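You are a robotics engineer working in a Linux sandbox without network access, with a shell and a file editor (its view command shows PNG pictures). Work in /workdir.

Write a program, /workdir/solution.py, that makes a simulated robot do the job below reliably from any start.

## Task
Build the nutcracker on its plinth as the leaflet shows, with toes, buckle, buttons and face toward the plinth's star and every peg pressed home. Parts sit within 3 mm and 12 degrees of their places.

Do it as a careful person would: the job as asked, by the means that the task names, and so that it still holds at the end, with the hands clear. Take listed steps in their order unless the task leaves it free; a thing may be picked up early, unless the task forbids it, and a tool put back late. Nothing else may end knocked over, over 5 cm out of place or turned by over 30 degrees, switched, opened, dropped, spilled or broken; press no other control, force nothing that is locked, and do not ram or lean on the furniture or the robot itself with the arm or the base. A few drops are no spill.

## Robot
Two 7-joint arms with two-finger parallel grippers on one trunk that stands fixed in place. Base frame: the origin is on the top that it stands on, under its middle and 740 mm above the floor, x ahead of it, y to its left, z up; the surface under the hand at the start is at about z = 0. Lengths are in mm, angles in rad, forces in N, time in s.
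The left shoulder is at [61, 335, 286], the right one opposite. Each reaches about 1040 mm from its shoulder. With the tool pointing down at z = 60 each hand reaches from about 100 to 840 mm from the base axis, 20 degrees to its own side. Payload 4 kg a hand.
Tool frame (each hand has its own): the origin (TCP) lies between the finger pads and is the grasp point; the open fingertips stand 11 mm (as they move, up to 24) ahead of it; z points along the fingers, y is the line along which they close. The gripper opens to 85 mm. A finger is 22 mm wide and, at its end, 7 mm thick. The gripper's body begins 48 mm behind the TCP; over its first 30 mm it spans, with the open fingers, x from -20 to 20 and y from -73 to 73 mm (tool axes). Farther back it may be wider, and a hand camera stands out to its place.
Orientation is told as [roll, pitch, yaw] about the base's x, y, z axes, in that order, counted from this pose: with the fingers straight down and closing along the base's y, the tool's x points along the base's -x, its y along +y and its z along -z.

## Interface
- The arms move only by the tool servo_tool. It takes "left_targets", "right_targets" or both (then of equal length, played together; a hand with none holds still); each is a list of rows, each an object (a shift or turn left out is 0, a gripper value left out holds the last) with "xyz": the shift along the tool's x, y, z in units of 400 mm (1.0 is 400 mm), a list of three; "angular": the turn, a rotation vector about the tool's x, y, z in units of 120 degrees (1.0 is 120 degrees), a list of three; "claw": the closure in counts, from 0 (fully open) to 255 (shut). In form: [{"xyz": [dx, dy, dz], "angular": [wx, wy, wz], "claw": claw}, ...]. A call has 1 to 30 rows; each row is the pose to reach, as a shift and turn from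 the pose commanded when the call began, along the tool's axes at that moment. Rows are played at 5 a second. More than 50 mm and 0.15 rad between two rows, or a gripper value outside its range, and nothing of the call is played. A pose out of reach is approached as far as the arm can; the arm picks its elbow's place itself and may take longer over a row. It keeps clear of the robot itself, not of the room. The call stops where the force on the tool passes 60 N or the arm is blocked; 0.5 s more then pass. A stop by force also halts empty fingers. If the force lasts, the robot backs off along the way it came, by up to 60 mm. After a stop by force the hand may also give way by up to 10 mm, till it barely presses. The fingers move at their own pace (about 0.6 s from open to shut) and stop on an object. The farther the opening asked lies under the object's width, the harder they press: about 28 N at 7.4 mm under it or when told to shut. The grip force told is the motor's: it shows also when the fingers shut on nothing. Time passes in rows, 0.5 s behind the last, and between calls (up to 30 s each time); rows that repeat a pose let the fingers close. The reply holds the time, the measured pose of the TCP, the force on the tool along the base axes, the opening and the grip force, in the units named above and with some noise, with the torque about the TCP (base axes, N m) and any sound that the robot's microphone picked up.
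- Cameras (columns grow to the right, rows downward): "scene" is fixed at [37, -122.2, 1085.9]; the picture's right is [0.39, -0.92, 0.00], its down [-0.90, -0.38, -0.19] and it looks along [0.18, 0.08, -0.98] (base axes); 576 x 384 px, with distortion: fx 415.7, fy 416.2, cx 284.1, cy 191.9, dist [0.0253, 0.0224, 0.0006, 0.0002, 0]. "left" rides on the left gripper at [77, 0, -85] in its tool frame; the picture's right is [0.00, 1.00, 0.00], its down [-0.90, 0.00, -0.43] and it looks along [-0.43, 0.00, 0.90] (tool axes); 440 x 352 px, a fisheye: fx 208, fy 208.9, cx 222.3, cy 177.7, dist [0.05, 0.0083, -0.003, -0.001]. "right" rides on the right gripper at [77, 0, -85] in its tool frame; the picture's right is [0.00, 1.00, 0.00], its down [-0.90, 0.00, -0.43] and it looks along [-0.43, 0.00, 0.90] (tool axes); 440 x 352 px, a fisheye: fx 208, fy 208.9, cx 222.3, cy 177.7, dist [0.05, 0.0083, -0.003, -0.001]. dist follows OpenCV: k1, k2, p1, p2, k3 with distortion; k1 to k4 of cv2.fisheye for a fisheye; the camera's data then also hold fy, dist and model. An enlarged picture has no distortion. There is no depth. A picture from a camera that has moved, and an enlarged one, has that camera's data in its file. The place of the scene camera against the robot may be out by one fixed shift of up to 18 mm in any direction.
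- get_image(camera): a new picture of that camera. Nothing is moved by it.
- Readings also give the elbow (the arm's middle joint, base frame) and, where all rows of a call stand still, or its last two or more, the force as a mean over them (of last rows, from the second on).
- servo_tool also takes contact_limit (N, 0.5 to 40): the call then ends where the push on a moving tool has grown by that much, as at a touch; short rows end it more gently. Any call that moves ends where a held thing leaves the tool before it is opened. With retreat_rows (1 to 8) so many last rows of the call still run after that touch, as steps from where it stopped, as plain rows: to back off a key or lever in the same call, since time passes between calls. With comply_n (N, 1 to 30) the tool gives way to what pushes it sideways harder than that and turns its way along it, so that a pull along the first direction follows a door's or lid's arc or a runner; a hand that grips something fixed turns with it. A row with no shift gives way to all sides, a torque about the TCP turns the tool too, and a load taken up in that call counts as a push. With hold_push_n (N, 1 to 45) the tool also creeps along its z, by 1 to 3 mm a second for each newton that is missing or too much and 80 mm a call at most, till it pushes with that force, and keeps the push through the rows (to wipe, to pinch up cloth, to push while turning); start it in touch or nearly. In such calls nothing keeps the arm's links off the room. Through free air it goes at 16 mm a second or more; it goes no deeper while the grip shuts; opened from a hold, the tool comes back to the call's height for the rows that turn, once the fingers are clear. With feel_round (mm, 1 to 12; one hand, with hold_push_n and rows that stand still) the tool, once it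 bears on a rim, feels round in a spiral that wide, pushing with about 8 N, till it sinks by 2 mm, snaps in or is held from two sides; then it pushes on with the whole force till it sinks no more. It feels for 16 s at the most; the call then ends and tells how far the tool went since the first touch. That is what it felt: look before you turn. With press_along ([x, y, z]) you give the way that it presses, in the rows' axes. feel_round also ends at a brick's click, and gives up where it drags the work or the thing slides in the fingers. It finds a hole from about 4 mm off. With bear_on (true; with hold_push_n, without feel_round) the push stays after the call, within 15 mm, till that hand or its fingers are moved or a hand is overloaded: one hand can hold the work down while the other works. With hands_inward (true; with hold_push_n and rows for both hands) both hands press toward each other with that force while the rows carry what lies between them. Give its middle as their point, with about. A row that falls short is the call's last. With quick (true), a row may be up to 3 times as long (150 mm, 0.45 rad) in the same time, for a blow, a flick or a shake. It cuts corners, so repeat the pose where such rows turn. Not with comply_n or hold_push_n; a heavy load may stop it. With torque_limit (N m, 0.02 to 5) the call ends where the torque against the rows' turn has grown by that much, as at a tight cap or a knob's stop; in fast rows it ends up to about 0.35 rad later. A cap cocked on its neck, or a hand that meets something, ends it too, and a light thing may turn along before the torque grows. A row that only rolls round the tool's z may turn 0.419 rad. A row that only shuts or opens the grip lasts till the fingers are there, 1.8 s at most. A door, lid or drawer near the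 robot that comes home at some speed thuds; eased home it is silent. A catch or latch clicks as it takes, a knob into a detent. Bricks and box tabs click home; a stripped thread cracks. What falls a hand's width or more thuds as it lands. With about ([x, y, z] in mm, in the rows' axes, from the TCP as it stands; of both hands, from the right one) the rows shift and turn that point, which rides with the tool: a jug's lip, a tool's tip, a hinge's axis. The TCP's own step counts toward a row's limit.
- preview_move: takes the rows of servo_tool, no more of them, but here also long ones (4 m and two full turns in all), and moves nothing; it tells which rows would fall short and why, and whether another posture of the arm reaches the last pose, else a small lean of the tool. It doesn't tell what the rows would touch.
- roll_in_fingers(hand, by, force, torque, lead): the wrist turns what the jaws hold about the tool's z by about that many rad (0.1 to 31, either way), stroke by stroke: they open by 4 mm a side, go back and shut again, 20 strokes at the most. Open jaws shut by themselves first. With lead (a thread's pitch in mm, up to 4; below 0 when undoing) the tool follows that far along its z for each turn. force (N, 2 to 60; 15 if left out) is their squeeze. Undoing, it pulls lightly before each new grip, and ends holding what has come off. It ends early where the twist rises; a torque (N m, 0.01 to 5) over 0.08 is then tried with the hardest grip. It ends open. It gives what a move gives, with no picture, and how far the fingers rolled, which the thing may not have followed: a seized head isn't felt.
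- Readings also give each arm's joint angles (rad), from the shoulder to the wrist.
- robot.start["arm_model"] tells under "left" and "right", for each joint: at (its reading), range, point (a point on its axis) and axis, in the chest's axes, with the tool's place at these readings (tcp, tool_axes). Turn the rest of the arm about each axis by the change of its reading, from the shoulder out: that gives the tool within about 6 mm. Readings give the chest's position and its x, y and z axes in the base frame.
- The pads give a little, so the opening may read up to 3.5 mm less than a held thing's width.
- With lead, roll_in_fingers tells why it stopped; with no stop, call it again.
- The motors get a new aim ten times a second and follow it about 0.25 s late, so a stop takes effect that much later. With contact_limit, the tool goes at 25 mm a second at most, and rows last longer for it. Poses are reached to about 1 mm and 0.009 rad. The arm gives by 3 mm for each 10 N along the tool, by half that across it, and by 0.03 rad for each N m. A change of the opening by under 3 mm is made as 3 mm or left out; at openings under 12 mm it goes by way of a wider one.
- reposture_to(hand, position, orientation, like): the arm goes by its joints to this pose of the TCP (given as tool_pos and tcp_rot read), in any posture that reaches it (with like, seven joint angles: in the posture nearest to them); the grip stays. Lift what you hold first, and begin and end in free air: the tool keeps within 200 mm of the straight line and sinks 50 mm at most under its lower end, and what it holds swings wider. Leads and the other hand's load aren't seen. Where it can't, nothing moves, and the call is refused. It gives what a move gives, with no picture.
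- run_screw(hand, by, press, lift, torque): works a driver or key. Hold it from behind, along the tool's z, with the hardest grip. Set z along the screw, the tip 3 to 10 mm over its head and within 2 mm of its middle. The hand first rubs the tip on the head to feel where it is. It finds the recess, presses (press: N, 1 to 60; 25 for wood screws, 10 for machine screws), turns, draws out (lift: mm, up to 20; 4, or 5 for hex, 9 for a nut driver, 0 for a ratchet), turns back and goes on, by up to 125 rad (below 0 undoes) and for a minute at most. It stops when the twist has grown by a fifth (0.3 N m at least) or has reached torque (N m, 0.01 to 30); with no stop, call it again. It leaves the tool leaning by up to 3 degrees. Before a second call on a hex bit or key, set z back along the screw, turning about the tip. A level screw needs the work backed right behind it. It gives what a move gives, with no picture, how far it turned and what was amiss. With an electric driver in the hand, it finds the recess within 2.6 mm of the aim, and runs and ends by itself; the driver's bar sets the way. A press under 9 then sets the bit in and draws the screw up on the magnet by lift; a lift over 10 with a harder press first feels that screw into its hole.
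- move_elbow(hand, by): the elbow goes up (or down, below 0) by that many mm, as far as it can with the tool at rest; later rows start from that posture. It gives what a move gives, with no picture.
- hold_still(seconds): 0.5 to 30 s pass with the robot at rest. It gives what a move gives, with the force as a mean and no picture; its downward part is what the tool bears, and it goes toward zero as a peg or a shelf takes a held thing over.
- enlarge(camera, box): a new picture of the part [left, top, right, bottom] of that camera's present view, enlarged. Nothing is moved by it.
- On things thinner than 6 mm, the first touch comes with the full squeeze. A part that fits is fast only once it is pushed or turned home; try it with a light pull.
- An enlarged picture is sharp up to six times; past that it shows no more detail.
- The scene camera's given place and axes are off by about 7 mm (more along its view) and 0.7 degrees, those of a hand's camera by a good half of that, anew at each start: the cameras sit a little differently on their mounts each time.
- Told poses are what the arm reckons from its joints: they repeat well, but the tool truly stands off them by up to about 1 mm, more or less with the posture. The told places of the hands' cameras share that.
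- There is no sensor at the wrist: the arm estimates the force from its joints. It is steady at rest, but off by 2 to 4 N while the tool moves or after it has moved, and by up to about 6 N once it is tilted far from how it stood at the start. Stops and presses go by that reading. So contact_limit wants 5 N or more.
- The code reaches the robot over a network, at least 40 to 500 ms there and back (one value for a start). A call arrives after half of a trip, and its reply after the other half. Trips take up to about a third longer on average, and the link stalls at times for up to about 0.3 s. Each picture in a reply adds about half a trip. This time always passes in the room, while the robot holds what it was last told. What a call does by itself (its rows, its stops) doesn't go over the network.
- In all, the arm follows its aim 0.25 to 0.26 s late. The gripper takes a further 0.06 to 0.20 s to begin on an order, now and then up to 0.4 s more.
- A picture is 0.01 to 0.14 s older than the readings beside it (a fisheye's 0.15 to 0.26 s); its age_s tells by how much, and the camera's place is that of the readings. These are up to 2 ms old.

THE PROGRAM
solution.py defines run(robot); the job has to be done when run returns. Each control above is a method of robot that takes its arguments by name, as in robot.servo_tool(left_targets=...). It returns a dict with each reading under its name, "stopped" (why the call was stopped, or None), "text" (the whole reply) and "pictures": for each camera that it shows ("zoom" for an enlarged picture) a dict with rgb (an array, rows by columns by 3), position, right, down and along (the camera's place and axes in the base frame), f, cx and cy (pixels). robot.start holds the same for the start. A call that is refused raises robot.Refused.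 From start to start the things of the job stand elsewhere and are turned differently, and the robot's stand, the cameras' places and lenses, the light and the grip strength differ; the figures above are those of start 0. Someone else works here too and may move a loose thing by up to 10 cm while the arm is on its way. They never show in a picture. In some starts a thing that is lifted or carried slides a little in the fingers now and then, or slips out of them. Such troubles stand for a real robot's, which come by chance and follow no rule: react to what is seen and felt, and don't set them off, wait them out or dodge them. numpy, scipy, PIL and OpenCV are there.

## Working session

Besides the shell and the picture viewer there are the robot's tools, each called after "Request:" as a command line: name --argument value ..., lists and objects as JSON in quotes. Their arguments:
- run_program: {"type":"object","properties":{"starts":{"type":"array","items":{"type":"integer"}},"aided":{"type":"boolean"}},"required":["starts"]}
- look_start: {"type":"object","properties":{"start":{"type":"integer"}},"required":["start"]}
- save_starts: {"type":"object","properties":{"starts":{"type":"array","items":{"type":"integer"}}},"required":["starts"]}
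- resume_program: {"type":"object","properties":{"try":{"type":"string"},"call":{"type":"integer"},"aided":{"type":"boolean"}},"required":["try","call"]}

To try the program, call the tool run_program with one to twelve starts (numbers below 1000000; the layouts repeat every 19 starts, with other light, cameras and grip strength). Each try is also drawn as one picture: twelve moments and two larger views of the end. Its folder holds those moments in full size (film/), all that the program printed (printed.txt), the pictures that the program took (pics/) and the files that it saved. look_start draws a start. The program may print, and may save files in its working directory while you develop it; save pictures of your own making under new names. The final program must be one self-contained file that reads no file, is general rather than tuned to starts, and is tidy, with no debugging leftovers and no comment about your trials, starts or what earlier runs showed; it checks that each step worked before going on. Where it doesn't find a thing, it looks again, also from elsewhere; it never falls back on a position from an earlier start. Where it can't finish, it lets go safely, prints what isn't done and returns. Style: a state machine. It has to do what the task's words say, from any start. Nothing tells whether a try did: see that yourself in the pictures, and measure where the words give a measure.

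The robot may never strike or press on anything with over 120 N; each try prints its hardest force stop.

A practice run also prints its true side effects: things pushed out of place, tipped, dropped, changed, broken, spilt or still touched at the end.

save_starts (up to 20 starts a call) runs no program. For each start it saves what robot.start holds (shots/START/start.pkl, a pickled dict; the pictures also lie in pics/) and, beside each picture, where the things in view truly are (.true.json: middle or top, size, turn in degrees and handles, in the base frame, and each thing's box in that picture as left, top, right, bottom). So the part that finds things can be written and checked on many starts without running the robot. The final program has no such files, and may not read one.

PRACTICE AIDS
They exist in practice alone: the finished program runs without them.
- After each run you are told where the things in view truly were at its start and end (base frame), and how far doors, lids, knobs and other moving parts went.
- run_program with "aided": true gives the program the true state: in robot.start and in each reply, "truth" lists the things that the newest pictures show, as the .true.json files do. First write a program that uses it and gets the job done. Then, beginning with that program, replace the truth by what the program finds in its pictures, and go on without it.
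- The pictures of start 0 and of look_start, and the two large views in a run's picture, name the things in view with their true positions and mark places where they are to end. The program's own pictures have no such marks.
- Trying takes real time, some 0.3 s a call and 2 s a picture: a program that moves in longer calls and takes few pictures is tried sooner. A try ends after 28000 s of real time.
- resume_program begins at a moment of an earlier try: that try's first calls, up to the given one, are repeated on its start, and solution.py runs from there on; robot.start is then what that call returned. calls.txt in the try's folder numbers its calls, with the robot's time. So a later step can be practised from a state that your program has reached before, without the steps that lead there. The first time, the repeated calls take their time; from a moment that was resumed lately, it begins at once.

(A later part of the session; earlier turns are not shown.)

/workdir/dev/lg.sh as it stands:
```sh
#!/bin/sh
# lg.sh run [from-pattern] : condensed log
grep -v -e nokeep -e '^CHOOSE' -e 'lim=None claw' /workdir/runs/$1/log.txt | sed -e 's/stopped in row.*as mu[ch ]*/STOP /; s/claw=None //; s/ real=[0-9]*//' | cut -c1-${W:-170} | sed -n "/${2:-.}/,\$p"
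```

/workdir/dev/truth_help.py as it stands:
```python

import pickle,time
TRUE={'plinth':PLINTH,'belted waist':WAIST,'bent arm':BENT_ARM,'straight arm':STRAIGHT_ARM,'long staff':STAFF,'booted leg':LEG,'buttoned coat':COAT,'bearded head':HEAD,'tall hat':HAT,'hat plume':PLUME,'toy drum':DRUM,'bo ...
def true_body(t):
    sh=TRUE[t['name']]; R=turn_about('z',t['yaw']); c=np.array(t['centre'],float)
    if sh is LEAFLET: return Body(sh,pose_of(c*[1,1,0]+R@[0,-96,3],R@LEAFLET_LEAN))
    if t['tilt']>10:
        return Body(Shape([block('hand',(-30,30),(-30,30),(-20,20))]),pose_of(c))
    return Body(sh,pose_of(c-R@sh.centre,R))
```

```bash
cd /workdir/dev; cat p3_robot.py; sed -n 80,140p hooks.py
```

```text
# ---------------------------------------------------------------- the robot's geometry

FINGERS_DOWN = np.diag([-1.0, 1.0, -1.0])
CAMERA_MOUNT = pose_of([77, 0, -85], turn_about("y", -25.5) @ turn_about("z", 90))
FAR = 60.0      # gaps wider than this are not told apart


def fingertip(width):
    """How far the fingertips stand ahead of the TCP at this opening."""
    return np.sqrt(57.5 ** 2 - (width / 2 - 5.5) ** 2) - 33


@functools.lru_cache(None)
def hand_balls(width):
    """Balls (x, y, z, radius) in the tool's frame that fill the hand, with room to spare behind the pads."""
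    pad, tip = width / 2, fingertip(width)
    knuckle = np.array([0, np.interp(width, (0, 40, 85), (54, 59, 63)), np.interp(width, (0, 85), (-62, -86)), 14])
    joint = np.array([0, pad + 22, tip - 51, 14])
    side = [(x, pad + 3.5, tip - z, 3.5) for x in (-7.5, 0, 7.5) for z in (3.5, 10, 17, 25, 34)]
    side += [(x, pad + y, tip - 0.5, 0.6) for x in (-10.5, 10.5) for y in (0.6, 6.5)]
    side += [(x, pad + 6.5, tip - z, 6.5) for x in (-4, 4) for z in (13, 24, 35)]
    side += [joint, (joint + knuckle) / 2, knuckle, (0, 16, -68, 24), (0, 24, -86, 24)]
    side += [(x, pad + 7, tip - 49, 10) for x in (-8, 8)] + [(x, pad / 2 + 10, tip / 2 - 64, 12) for x in (-10, 10)]
    side += [(62, 28, -152, 28)]
    middle = [(0, 0, -122, 47), (0, 0, -160, 46), (0, 0, -205, 47), (0, 0, -255, 50), (0, 0, -308, 55),
              (81, 0, -98, 25), (54, 0, -110, 16), (-41, 0, -97, 27)]
    return np.concatenate([side, np.multiply(side, (1, -1, 1, 1)), middle])


def balls_for(widths, shape=None, grips=None):
    """For each opening the hand's balls, and behind them those of a shape held at each grip."""
    balls = np.array([hand_balls(round(width)) for width in np.clip(widths, 0, 85)])
    if shape is None:
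        return balls
    skin = carry(grips, shape.skin(40)[0])
    return np.concatenate([balls, np.concatenate([skin, np.full(skin.shape[:-1] + (1,), 3.0)], -1)], 1)


@functools.lru_cache(None)
def hand_shape(width):
    """The hand at this opening, as it hides things in pictures."""
    pad, tip = width / 2, fingertip(width)
    solids = [loft("hand", (-100, 39), (-310, 42), sides=12), block("hand", (-20, 20), (-43, 43), (-102, -47)),
              block("hand", (36, 101), (-16, 16), (-124, -87)), block("hand", (-54, -27), (-16, 16), (-119, -81)),
              block("hand", (38, 81), (-50, 50), (-166, -137))]
    for side in (-1, 1):
        solids += [block("hand", (-11, 11), side * np.array([pad, pad + 7]), (tip - 38, tip)),
                   block("hand", (-9, 9), side * np.array([pad + 7, pad + 13]), (tip - 44, tip - 6)),
                   Solid([(x * wide, side * y, z) for x in (-1, 1) for wide, y, z in (
                       (14, pad, tip - 38), (14, pad + 31, tip - 44), (20, 70, -62), (20, 68, -91), (20, 8, -85))],
                       "hand")]
    return Shape(solids)


@functools.lru_cache(None)
def limb_shape(length):
    return Shape([loft("hand", (-45, 50), (length + 45, 50), sides=12)], [barrel(50, (-45, length + 45))])


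def frame_along(way):
    """Some rotation whose z axis points that way."""
    way = unit(way)
    across = unit(np.cross(way, [0.31, 0.95, 0.02]))
    return np.stack([across, np.cross(way, across), way], -1)


def clearance(bodies, centres, radii):
    """The least gap between the bodies and each set of balls (sets by balls by 3)."""
    flat = centres.reshape(-1, 3)
    sizes = np.broadcast_to(radii, centres.shape[:-1]).ravel()
    gaps, squares = np.full(len(flat), FAR), np.sum(flat ** 2, 1)
    for body in bodies:
        middle = body.centre
        near = np.nonzero(squares - 2 * flat @ middle + middle @ middle < (body.shape.radius + FAR + sizes) ** 2)[0]
        if not len(near):
            continue
        local, gap = body.pose[:3, :3].T @ (flat[near] - body.pose[:3, 3]).T, np.inf
        for centre, half, rounding in body.shape.bulks:
            x, y, z = np.abs(local - centre[:, None]) - (half - (rounding, rounding, 0))[:, None]
            side = np.sqrt(np.maximum(x, 0) ** 2 + np.maximum(y, 0) ** 2) + np.minimum(np.maximum(x, y), 0) - rounding
            gap = np.minimum(gap, np.sqrt(np.maximum(side, 0) ** 2 + np.maximum(z, 0) ** 2)
                             + np.minimum(np.maximum(side, z), 0))
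        gaps[near] = np.minimum(gaps[near], gap - sizes[near])
    return gaps.reshape(centres.shape[:-1]).min(-1)


def gaps_at(bodies, tools, balls):
    """The least gap between the bodies and balls that ride on the tool, at each of its poses."""
    return clearance(bodies, carry(tools, balls[..., :3]), balls[..., 3])


def tightness(gaps):
    """What it costs to work in so little room."""
    return np.where(gaps > 1.5, (np.maximum(7 - gaps, 0) / 4) ** 2, np.inf)


def backed(tools, by):
    """Tool poses drawn back along the fingers."""
    return shifted(tools, -tools[..., :3, 2] * np.asarray(by)[..., None])


def limbs_at(points):
    """Points along the upper arm and the forearm, from those on the joints' axes."""
    shoulder, elbow, wrist = (points[:, None, k] for k in (1, 3, 5))
    return np.concatenate([shoulder + (elbow - shoulder) * np.linspace(0.4, 1, 5)[:, None],
                           elbow + (wrist - elbow) * np.linspace(0.2, 0.8, 4)[:, None]], 1)


class Chain:
    """The seven joints of one arm: rolls and bends by turns."""

    def __init__(self, model, chest):
        self.reference = np.array(model["at"])
        self.low, self.high = np.transpose(model["range"])
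        self.points, self.axes = np.add(model["point"], chest), unit(model["axis"])
        self.tool = pose_of(np.add(model["tcp"], chest), turn(rotvec_of(np.transpose(model["tool_axes"]))))
        self.stretched, points, axes = self.forward(np.zeros(7))
        self.signs = np.round(axes[:, 1] + axes[:, 2])
        self.shoulder = np.append(points[0, :2], points[1, 2])
        self.lengths = np.diff([points[1, 2], points[3, 2], points[5, 2], self.stretched[2, 3]])

    def forward(self, joints):
        """The tool's pose, and a point on each joint's axis and its direction."""
        rot, shift, points, axes = np.eye(3), np.zeros(joints.shape[:-1] + (3,)), [], []
        for point, axis, angle in zip(self.points, self.axes, np.moveaxis(joints - self.reference, -1, 0)):
            points.append(rot @ point + shift)
            axes.append(rot @ axis + 0 * shift)
            cross, angle = np.cross(np.eye(3), axis), angle[..., None, None]
            rot = rot @ (np.eye(3) + np.sin(angle) * cross + (1 - np.cos(angle)) * (cross @ cross))
            shift = points[-1] - rot @ point
        return pose_of(shift, rot) @ self.tool, np.stack(points, -2), np.stack(axes, -2)

    def refine(self, poses, joints, rounds=6):
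        """Postures near these that reach the poses, and whether they do."""
        for _ in range(rounds):
            tool, points, axes = self.forward(joints)
            miss = np.concatenate([(poses[..., :3, 3] - tool[..., :3, 3]) / 300,
                                   rotvec_of(poses[..., :3, :3] @ np.swapaxes(tool[..., :3, :3], -1, -2))], -1)
            slopes = np.concatenate([np.cross(axes, tool[..., None, :3, 3] - points) / 300, axes], -1)
            normal = np.swapaxes(slopes, -1, -2) @ slopes + 1e-3 * np.eye(6)
            step = (slopes @ np.linalg.solve(normal, miss[..., None]))[..., 0]
            joints = joints + step / np.maximum(1, 2 * np.abs(step).max(-1, keepdims=True))
        return joints, (np.linalg.norm(miss, axis=-1) < 4e-3) & (self.leeway(joints).min(-1) > 0.05)

    def leeway(self, joints):
        return np.minimum(joints - self.low, self.high - joints)

    def sketch(self, poses, swivels):
        """Rough postures for each pose: for each swivel of the elbow, the wrist bent either way."""
        upper, fore, hand = self.lengths
        poses = poses[:, None]
        span = poses[..., :3, 3] - hand * poses[..., :3, 2] - self.shoulder
        far, way = np.linalg.norm(span, axis=-1, keepdims=True), unit(span)
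        out = np.clip((far ** 2 + upper ** 2 - fore ** 2) / (2 * far * upper), -1, 1)
        aside = unit(np.cross(UP, way))
        swivels = np.radians(swivels)[:, None]
        arm = way * out + (np.cross(way, aside) * np.cos(swivels) + aside * np.sin(swivels)) * np.sqrt(1 - out ** 2)
        forearm = unit(span - upper * arm)
        facing = np.where(np.sum(arm[..., :2] * forearm[..., :2], -1) * arm[..., 2]
                          >= np.sum(arm[..., :2] ** 2, -1) * forearm[..., 2], 1, -1)
        angles = [np.arctan2(facing * arm[..., 1], facing * arm[..., 0]), facing * np.arccos(arm[..., 2])]
        rot = turn_about("z", np.degrees(angles[0])) @ turn_about("y", np.degrees(angles[1]))
        local = np.einsum("...ij,...i->...j", rot, forearm)
        angles += [np.arctan2(local[..., 1], local[..., 0]), np.arccos(np.clip(local[..., 2], -1, 1))]
        rot = rot @ turn_about("z", np.degrees(angles[2])) @ turn_about("y", np.degrees(angles[3]))
        rest = np.swapaxes(rot, -1, -2) @ poses[..., :3, :3] @ self.stretched[:3, :3].T
        return self.signs * np.concatenate([np.stack(angles + [
            np.arctan2(bend * rest[..., 1, 2], bend * rest[..., 0, 2]),
            bend * np.arccos(np.clip(rest[..., 2, 2], -1, 1)),
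            np.arctan2(bend * rest[..., 2, 1], -bend * rest[..., 2, 0])], -1) for bend in (1, -1)], 1)

    def strain(self, joints):
        """How awkward postures are: near a joint's end, or with a straight wrist or elbow."""
        return (np.sum(np.maximum(0.45 - self.leeway(joints), 0) ** 2, -1) * 12
                + np.sum(np.maximum(0.6 - np.abs(joints[..., [3, 5]]), 0) ** 2, -1) * 14)

    def reach_costs(self, poses):
        """About how awkward it is to reach each pose."""
        joints = self.sketch(poses, (0, 40, -40))
        return np.where(self.leeway(joints).min(-1) > 0, self.strain(joints), 15).min(1)

    def limb_gaps(self, bodies, joints):
        """The least gap of the upper arm and forearm to the bodies and to the arm's own hand."""
        tool, points, _ = self.forward(joints)
        shoulder, elbow = points[:, 1:2], points[:, 3:4]
        hand = hand_balls(85)[hand_balls(85)[:, 3] > 13]
        away, way = carry(tool, hand[:, :3]) - shoulder, unit(elbow - shoulder)
        away -= way * np.clip(np.sum(away * way, -1, keepdims=True), 0, self.lengths[0])
        to_hand = (np.linalg.norm(away, axis=-1) - hand[:, 3] - 55).min(1)
        return np.minimum(clearance(bodies, limbs_at(points), 58), to_hand)
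    if not p: return log('   plan None')
    g=p.grasp; log(f"   plan {p.arm.hand[0]} c={p.cost:.1f} g={g['cost']:.1f} w={g['width']:.0f}+{p.spare} as={g['aside']:.0f} at={g['tool'][:3,3]} lean {degrees_between(p.pick.inner[:3,2],-UP) if p.pick else -1:.0f}/{degrees_between(p.place.inner[:3,2],-UP):.0f} {p.goal.seat or p.goal.pose[:3,3]}")
_wrap(Planner,'plan',_pl); _wrap(Planner,'freeing',_pl); _wrap(Planner,'raking',_pl)
_wrap(Arm,'push',lambda r,arm,home,*a:log(' '.join(_S.pop('push')),'side',((arm.pose-home)[:3,3]@_S['job'].room.figure.pose[:3,:3])[:2],'F',arm.force),before=lambda arm,home,*a:_S.update(push=[f"    push #{_S['calls']}"],home=home))
def _mine(o): return (isinstance(o,type) or callable(o) and hasattr(o,'__code__')) and globals().get(getattr(o,'__name__','')) is o
class _P(pickle.Pickler):
    def persistent_id(s,o): return _NAMED.get(o) if isinstance(o,Shape) else o.__name__ if _mine(o) else 'robot' if o is _S['job'].link.robot else 'none' if isinstance(o,View) and not _S.get('kv') else None
    def reducer_override(s,o):
        if isinstance(o,tuple) and hasattr(o,'_fields'): return type(o),tuple(o)
        if _mine(type(o)): return _new,(type(o),),{k:(v if k!='_skins' else {}) for k,v in o.__dict__.items() if k not in('smooth','chances') and not callable(v)}
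        return NotImplemented
def _new(c): return c.__new__(c)
def _keep(name):
    def keep(job,*a):
        _S['job']=job; job.link.readings.pop('pictures',None)
        with open(f"state{_S['calls']}_{name}.pkl",'wb') as f: _P(f).dump(job)
        if name==STOP_AT and (name!='choose' or job.part.home): raise SystemError('stop')
    return keep
for _n in 'choose pick carry align insert verify press'.split(): _wrap(Job,_n,before=_keep(_n))
def _keep_views(room,views,parts):
    _S['kv']=True; _S['job'].link.readings.pop('pictures',None)
    with open(f"stock{_S['calls']}.pkl",'wb') as f: _P(f).dump(_S['job'])
    _S['kv']=False
_wrap(Room,'find_parts',before=_keep_views)
def _resume(robot):
    class U(pickle.Unpickler):
        def persistent_load(s,i): return robot if i=='robot' else None if i=='none' else globals()[i]
    job=U(open(RESUME,'rb')).load(); n,name=RESUME.split('state')[-1][:-4].split('_',1); _S['calls']=int(n); job.views=[]; job.surveyed=True; job.planner.__dict__.setdefault('tried',[]); job.planner.__dict__.setdefault('laid',[])
    if 'easel' not in job.room.__dict__: L=job.room.leaflet.pose; job.room.easel=Body(EASEL,pose_of(L[:3,3]*(1,1,0),turn_about('z',np.degrees(np.arctan2(L[1,0],L[0,0])))))
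    first=[(lambda: _drop(job)) if FORCE else getattr(job,name)]; job.survey=lambda: first.pop()() if first else Job.survey(job)
    return job
def _drop(job):
    _S["job"]=job; arm=job.arm; spot=job.planner.free_spots(job.part,3)[0]
    goals=[Goal(pose_of(spot+UP*30,s@turn_about('x',FORCE)),UP,0.0) for s in turn_about('z',np.arange(0,360,30))]
    plan=job.planner.choose(job.part,arm,[g._replace(pose=shifted(g.pose,UP*70)) for g in goals],grasp_held(arm),np.zeros(1))
    job.travel(arm,plan.place.loaded,plan.place.joints[1],plan.place.joints)
    arm.slide(shifted(arm.aim,-UP*400),5,contact_limit=7); job.let_go(); return job.locate
def run(robot):
    job=_resume(robot) if RESUME else Job(robot)
    try: job.run()
    except SystemError: pass
    except Exception: log(traceback.format_exc()); print(traceback.format_exc()[-900:])
    log('END t',job.link.readings['t'],'real',round(time.time()-_S['t0']),'calls',_S['calls'],'cpu',round(time.process_time()),'rss',__import__('resource').getrusage(0).ru_maxrss//1024,os.getcwd(),os.cpu_count(),os.path.exists('/workdir/runs'))
DUMP=True
RESUME=None
FORCE=None
STOP_AT=None
```

```bash
cd /workdir/dev; cat dv.py; ls /workdir/runs/035_start75/state7[89]* /workdir/runs/035_start75/state80* ; W=200 ./lg.sh 035_start79 | grep -B8 -A8 "fell short"
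```

```text
import pickle,time,os,glob,sys
_D=os.path.dirname(os.path.abspath(__file__))
for _f in sorted(glob.glob(_D+'/p[0-9]*.py'))+[_D+'/truth_help.py']: exec(compile(open(_f).read(),_f,'exec'))
from PIL import Image,ImageDraw
np.set_printoptions(precision=2,suppress=True,linewidth=170)
def overlay(view,bodies,scale=1,others=[]):
    im=cv2.resize(view.rgb,None,fx=scale,fy=scale,interpolation=cv2.INTER_CUBIC)
    for b in bodies:
        P=visible_edges(view,b,[o for o in bodies if o is not b]+others,1.0)[0]
        for u in (view.project(carry(b.pose,P))+.5)*scale-.5: cv2.circle(im,(int(u[0]*16),int(u[1]*16)),10,(0,255,255),-1,cv2.LINE_AA,4)
    return im
def sheet(ims,out='/workdir/v/a.png',cols=4,size=440,labels=None):
    rows=(len(ims)+cols-1)//cols; M=Image.new('RGB',(size*cols,size*rows))
    for k,a in enumerate(ims):
        im=Image.fromarray(a); s=size/max(im.size)
        if s!=1: im=im.resize((int(im.width*s),int(im.height*s)),Image.LANCZOS)
        ImageDraw.Draw(im).text((3,3),str(labels[k] if labels else k),fill=(255,0,255)); M.paste(im,((k%cols)*size,(k//cols)*size))
    M.save(out)
class FakeLink:
    def __init__(s,start): s.robot=type('R',(),dict(start=start))(); s.readings=dict(start)
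def load(n):
    """data of exp3 -> (views with .tag/.tool, truth)"""
    D=pickle.load(open(glob.glob(f'{_D}/../runs/01[0-9]_start{n}/shots2.pkl')[-1],'rb'))
    link=FakeLink(pickle.load(open(f'{_D}/../shots/{n%19}/start.pkl','rb'))); A={h:Arm(link,h) for h in HANDS}; V=[]
    for s in D['shots']:
        link.readings.update(s['read']); v=View(s,s['tool']@CAMERA_MOUNT,A['left'].bodies()+A['right'].bodies()); v.tag,v.tool,v.hand=s['tag'],s['tool'],s['hand']; V.append(v)
    return V,D['truth']
def arms_of(n):
    link=FakeLink(pickle.load(open(f'{_D}/../shots/{n%19}/start.pkl','rb'))); A=[Arm(link,h) for h in HANDS]; A[0].other,A[1].other=A[1],A[0]; return A
def err(body,T):
    ts=[t for t in T if TRUE[t['name']] is body.shape]; t=min(ts,key=lambda t:np.linalg.norm(body.centre-t['centre']))
    R=body.pose[:3,:3]; yaw=np.degrees(np.arctan2(R[1,0],R[0,0]))
    return f"d={body.centre-t['centre']} tilt {np.degrees(np.arccos(R[2,2])):.0f}/{t['tilt']} yaw {yaw:.0f}/{t['yaw']:.0f}"
def _body(b):
    if isinstance(b[0],str): return Body(globals()[b[0]],b[1])
    return Body(Shape([Solid(c,PAINTS[p]) for c,p in b[1]],b[0]),b[2])
def dump(run,n):
    d=pickle.load(open(f'/workdir/runs/{run}/d{n:03d}.pkl','rb'))
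    d['scene']=[_body(b) for b in d['scene']]; d['figure']=_body(d['figure']); V=[]
    part=[p for p in list_parts() if p.name==d['part']][0]; d['part']=part
    for v in d['views']:
        V.append(View(v,v['pose'],[_body(b) for b in v['hiders']]).develop(d['scene']+[d['figure'],Body(part.shape,d['pose'])],d['cast']))
    d['views']=V; return d
def _new(c): return c.__new__(c)
def state(path):
    """a pickled job of a run"""
    class U(pickle.Unpickler):
        def persistent_load(s,i): return None if i in('robot','none') else globals()[i]
    job=U(open(glob.glob('/workdir/runs/'+path)[0],'rb')).load()
    job.planner.__dict__.setdefault('tried',[]); job.planner.__dict__.setdefault('laid',[])
    if 'easel' not in job.room.__dict__: L=job.room.leaflet.pose; job.room.easel=Body(EASEL,pose_of(L[:3,3]*(1,1,0),turn_about('z',np.degrees(np.arctan2(L[1,0],L[0,0])))))
    for v in job.views:
        if v: v.smooth=cv2.GaussianBlur(v.rgb.astype(np.float32),(0,0),0.8); v.develop(job.room.scene(),job.room.usual_cast)
    return job
def truth(n):
    import json; d=json.load(open(f'/workdir/shots/{n%19}/pics/000_scene.true.json')); return d if isinstance(d,list) else d['things']
/workdir/runs/035_start75/state781_pick.pkl
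/workdir/runs/035_start75/state798_choose.pkl
/workdir/runs/035_start75/state800_carry.pkl
/workdir/runs/035_start75/state800_choose.pkl
/workdir/runs/035_start75/state802_carry.pkl
/workdir/runs/035_start75/state802_choose.pkl
/workdir/runs/035_start75/state804_carry.pkl
/workdir/runs/035_start75/state804_choose.pkl
/workdir/runs/035_start75/state806_carry.pkl
/workdir/runs/035_start75/state806_choose.pkl
/workdir/runs/035_start75/state808_carry.pkl
/workdir/runs/035_start75/state808_choose.pkl
   plan r c=3.5 g=1.3 w=30+13.0 as=0 at=[-8.1  4.7 30.6] lean 46/45 (44, -22, 24)
   follow o018 first 0.03/-2.6 best[2] 0.04/-1.4 moved None
RECOVER drum #213 t=435 it has moved
LOCATE drum #214 t=438
   pin o019 2101.0 [ 142.8 -392.4   16.3] tilt 90 first 0.76/1.9 best[0] 0.76/1.9
PICK drum #225 t=464
   plan r c=5.5 g=2.2 w=30+13.0 as=0 at=[-11.8  -1.4  38.6] lean 60/30 (44, -22, 24)
   follow o020 first 0.77/0.9 moved [2.5 1.3]
RECOVER drum #236 t=493 the hand fell short
LOCATE drum #238 t=497
   pin o021 2150.0 [ 143.1 -392.6   15.9] tilt 90 first 0.86/2.5 best[0] 0.86/2.5
PICK drum #246 t=514
   plan r c=6.8 g=2.7 w=30+13.0 as=0 at=[-14.5  -7.4  34.2] lean 62/30 (44, -22, 24)
   follow o022 first 0.79/1.1 moved [2.5 1.3]
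INSPECT drum #256 t=542
   follow o023 first 0.88/1.9 moved [1.  0.5]
CARRY drum #258 t=543
```

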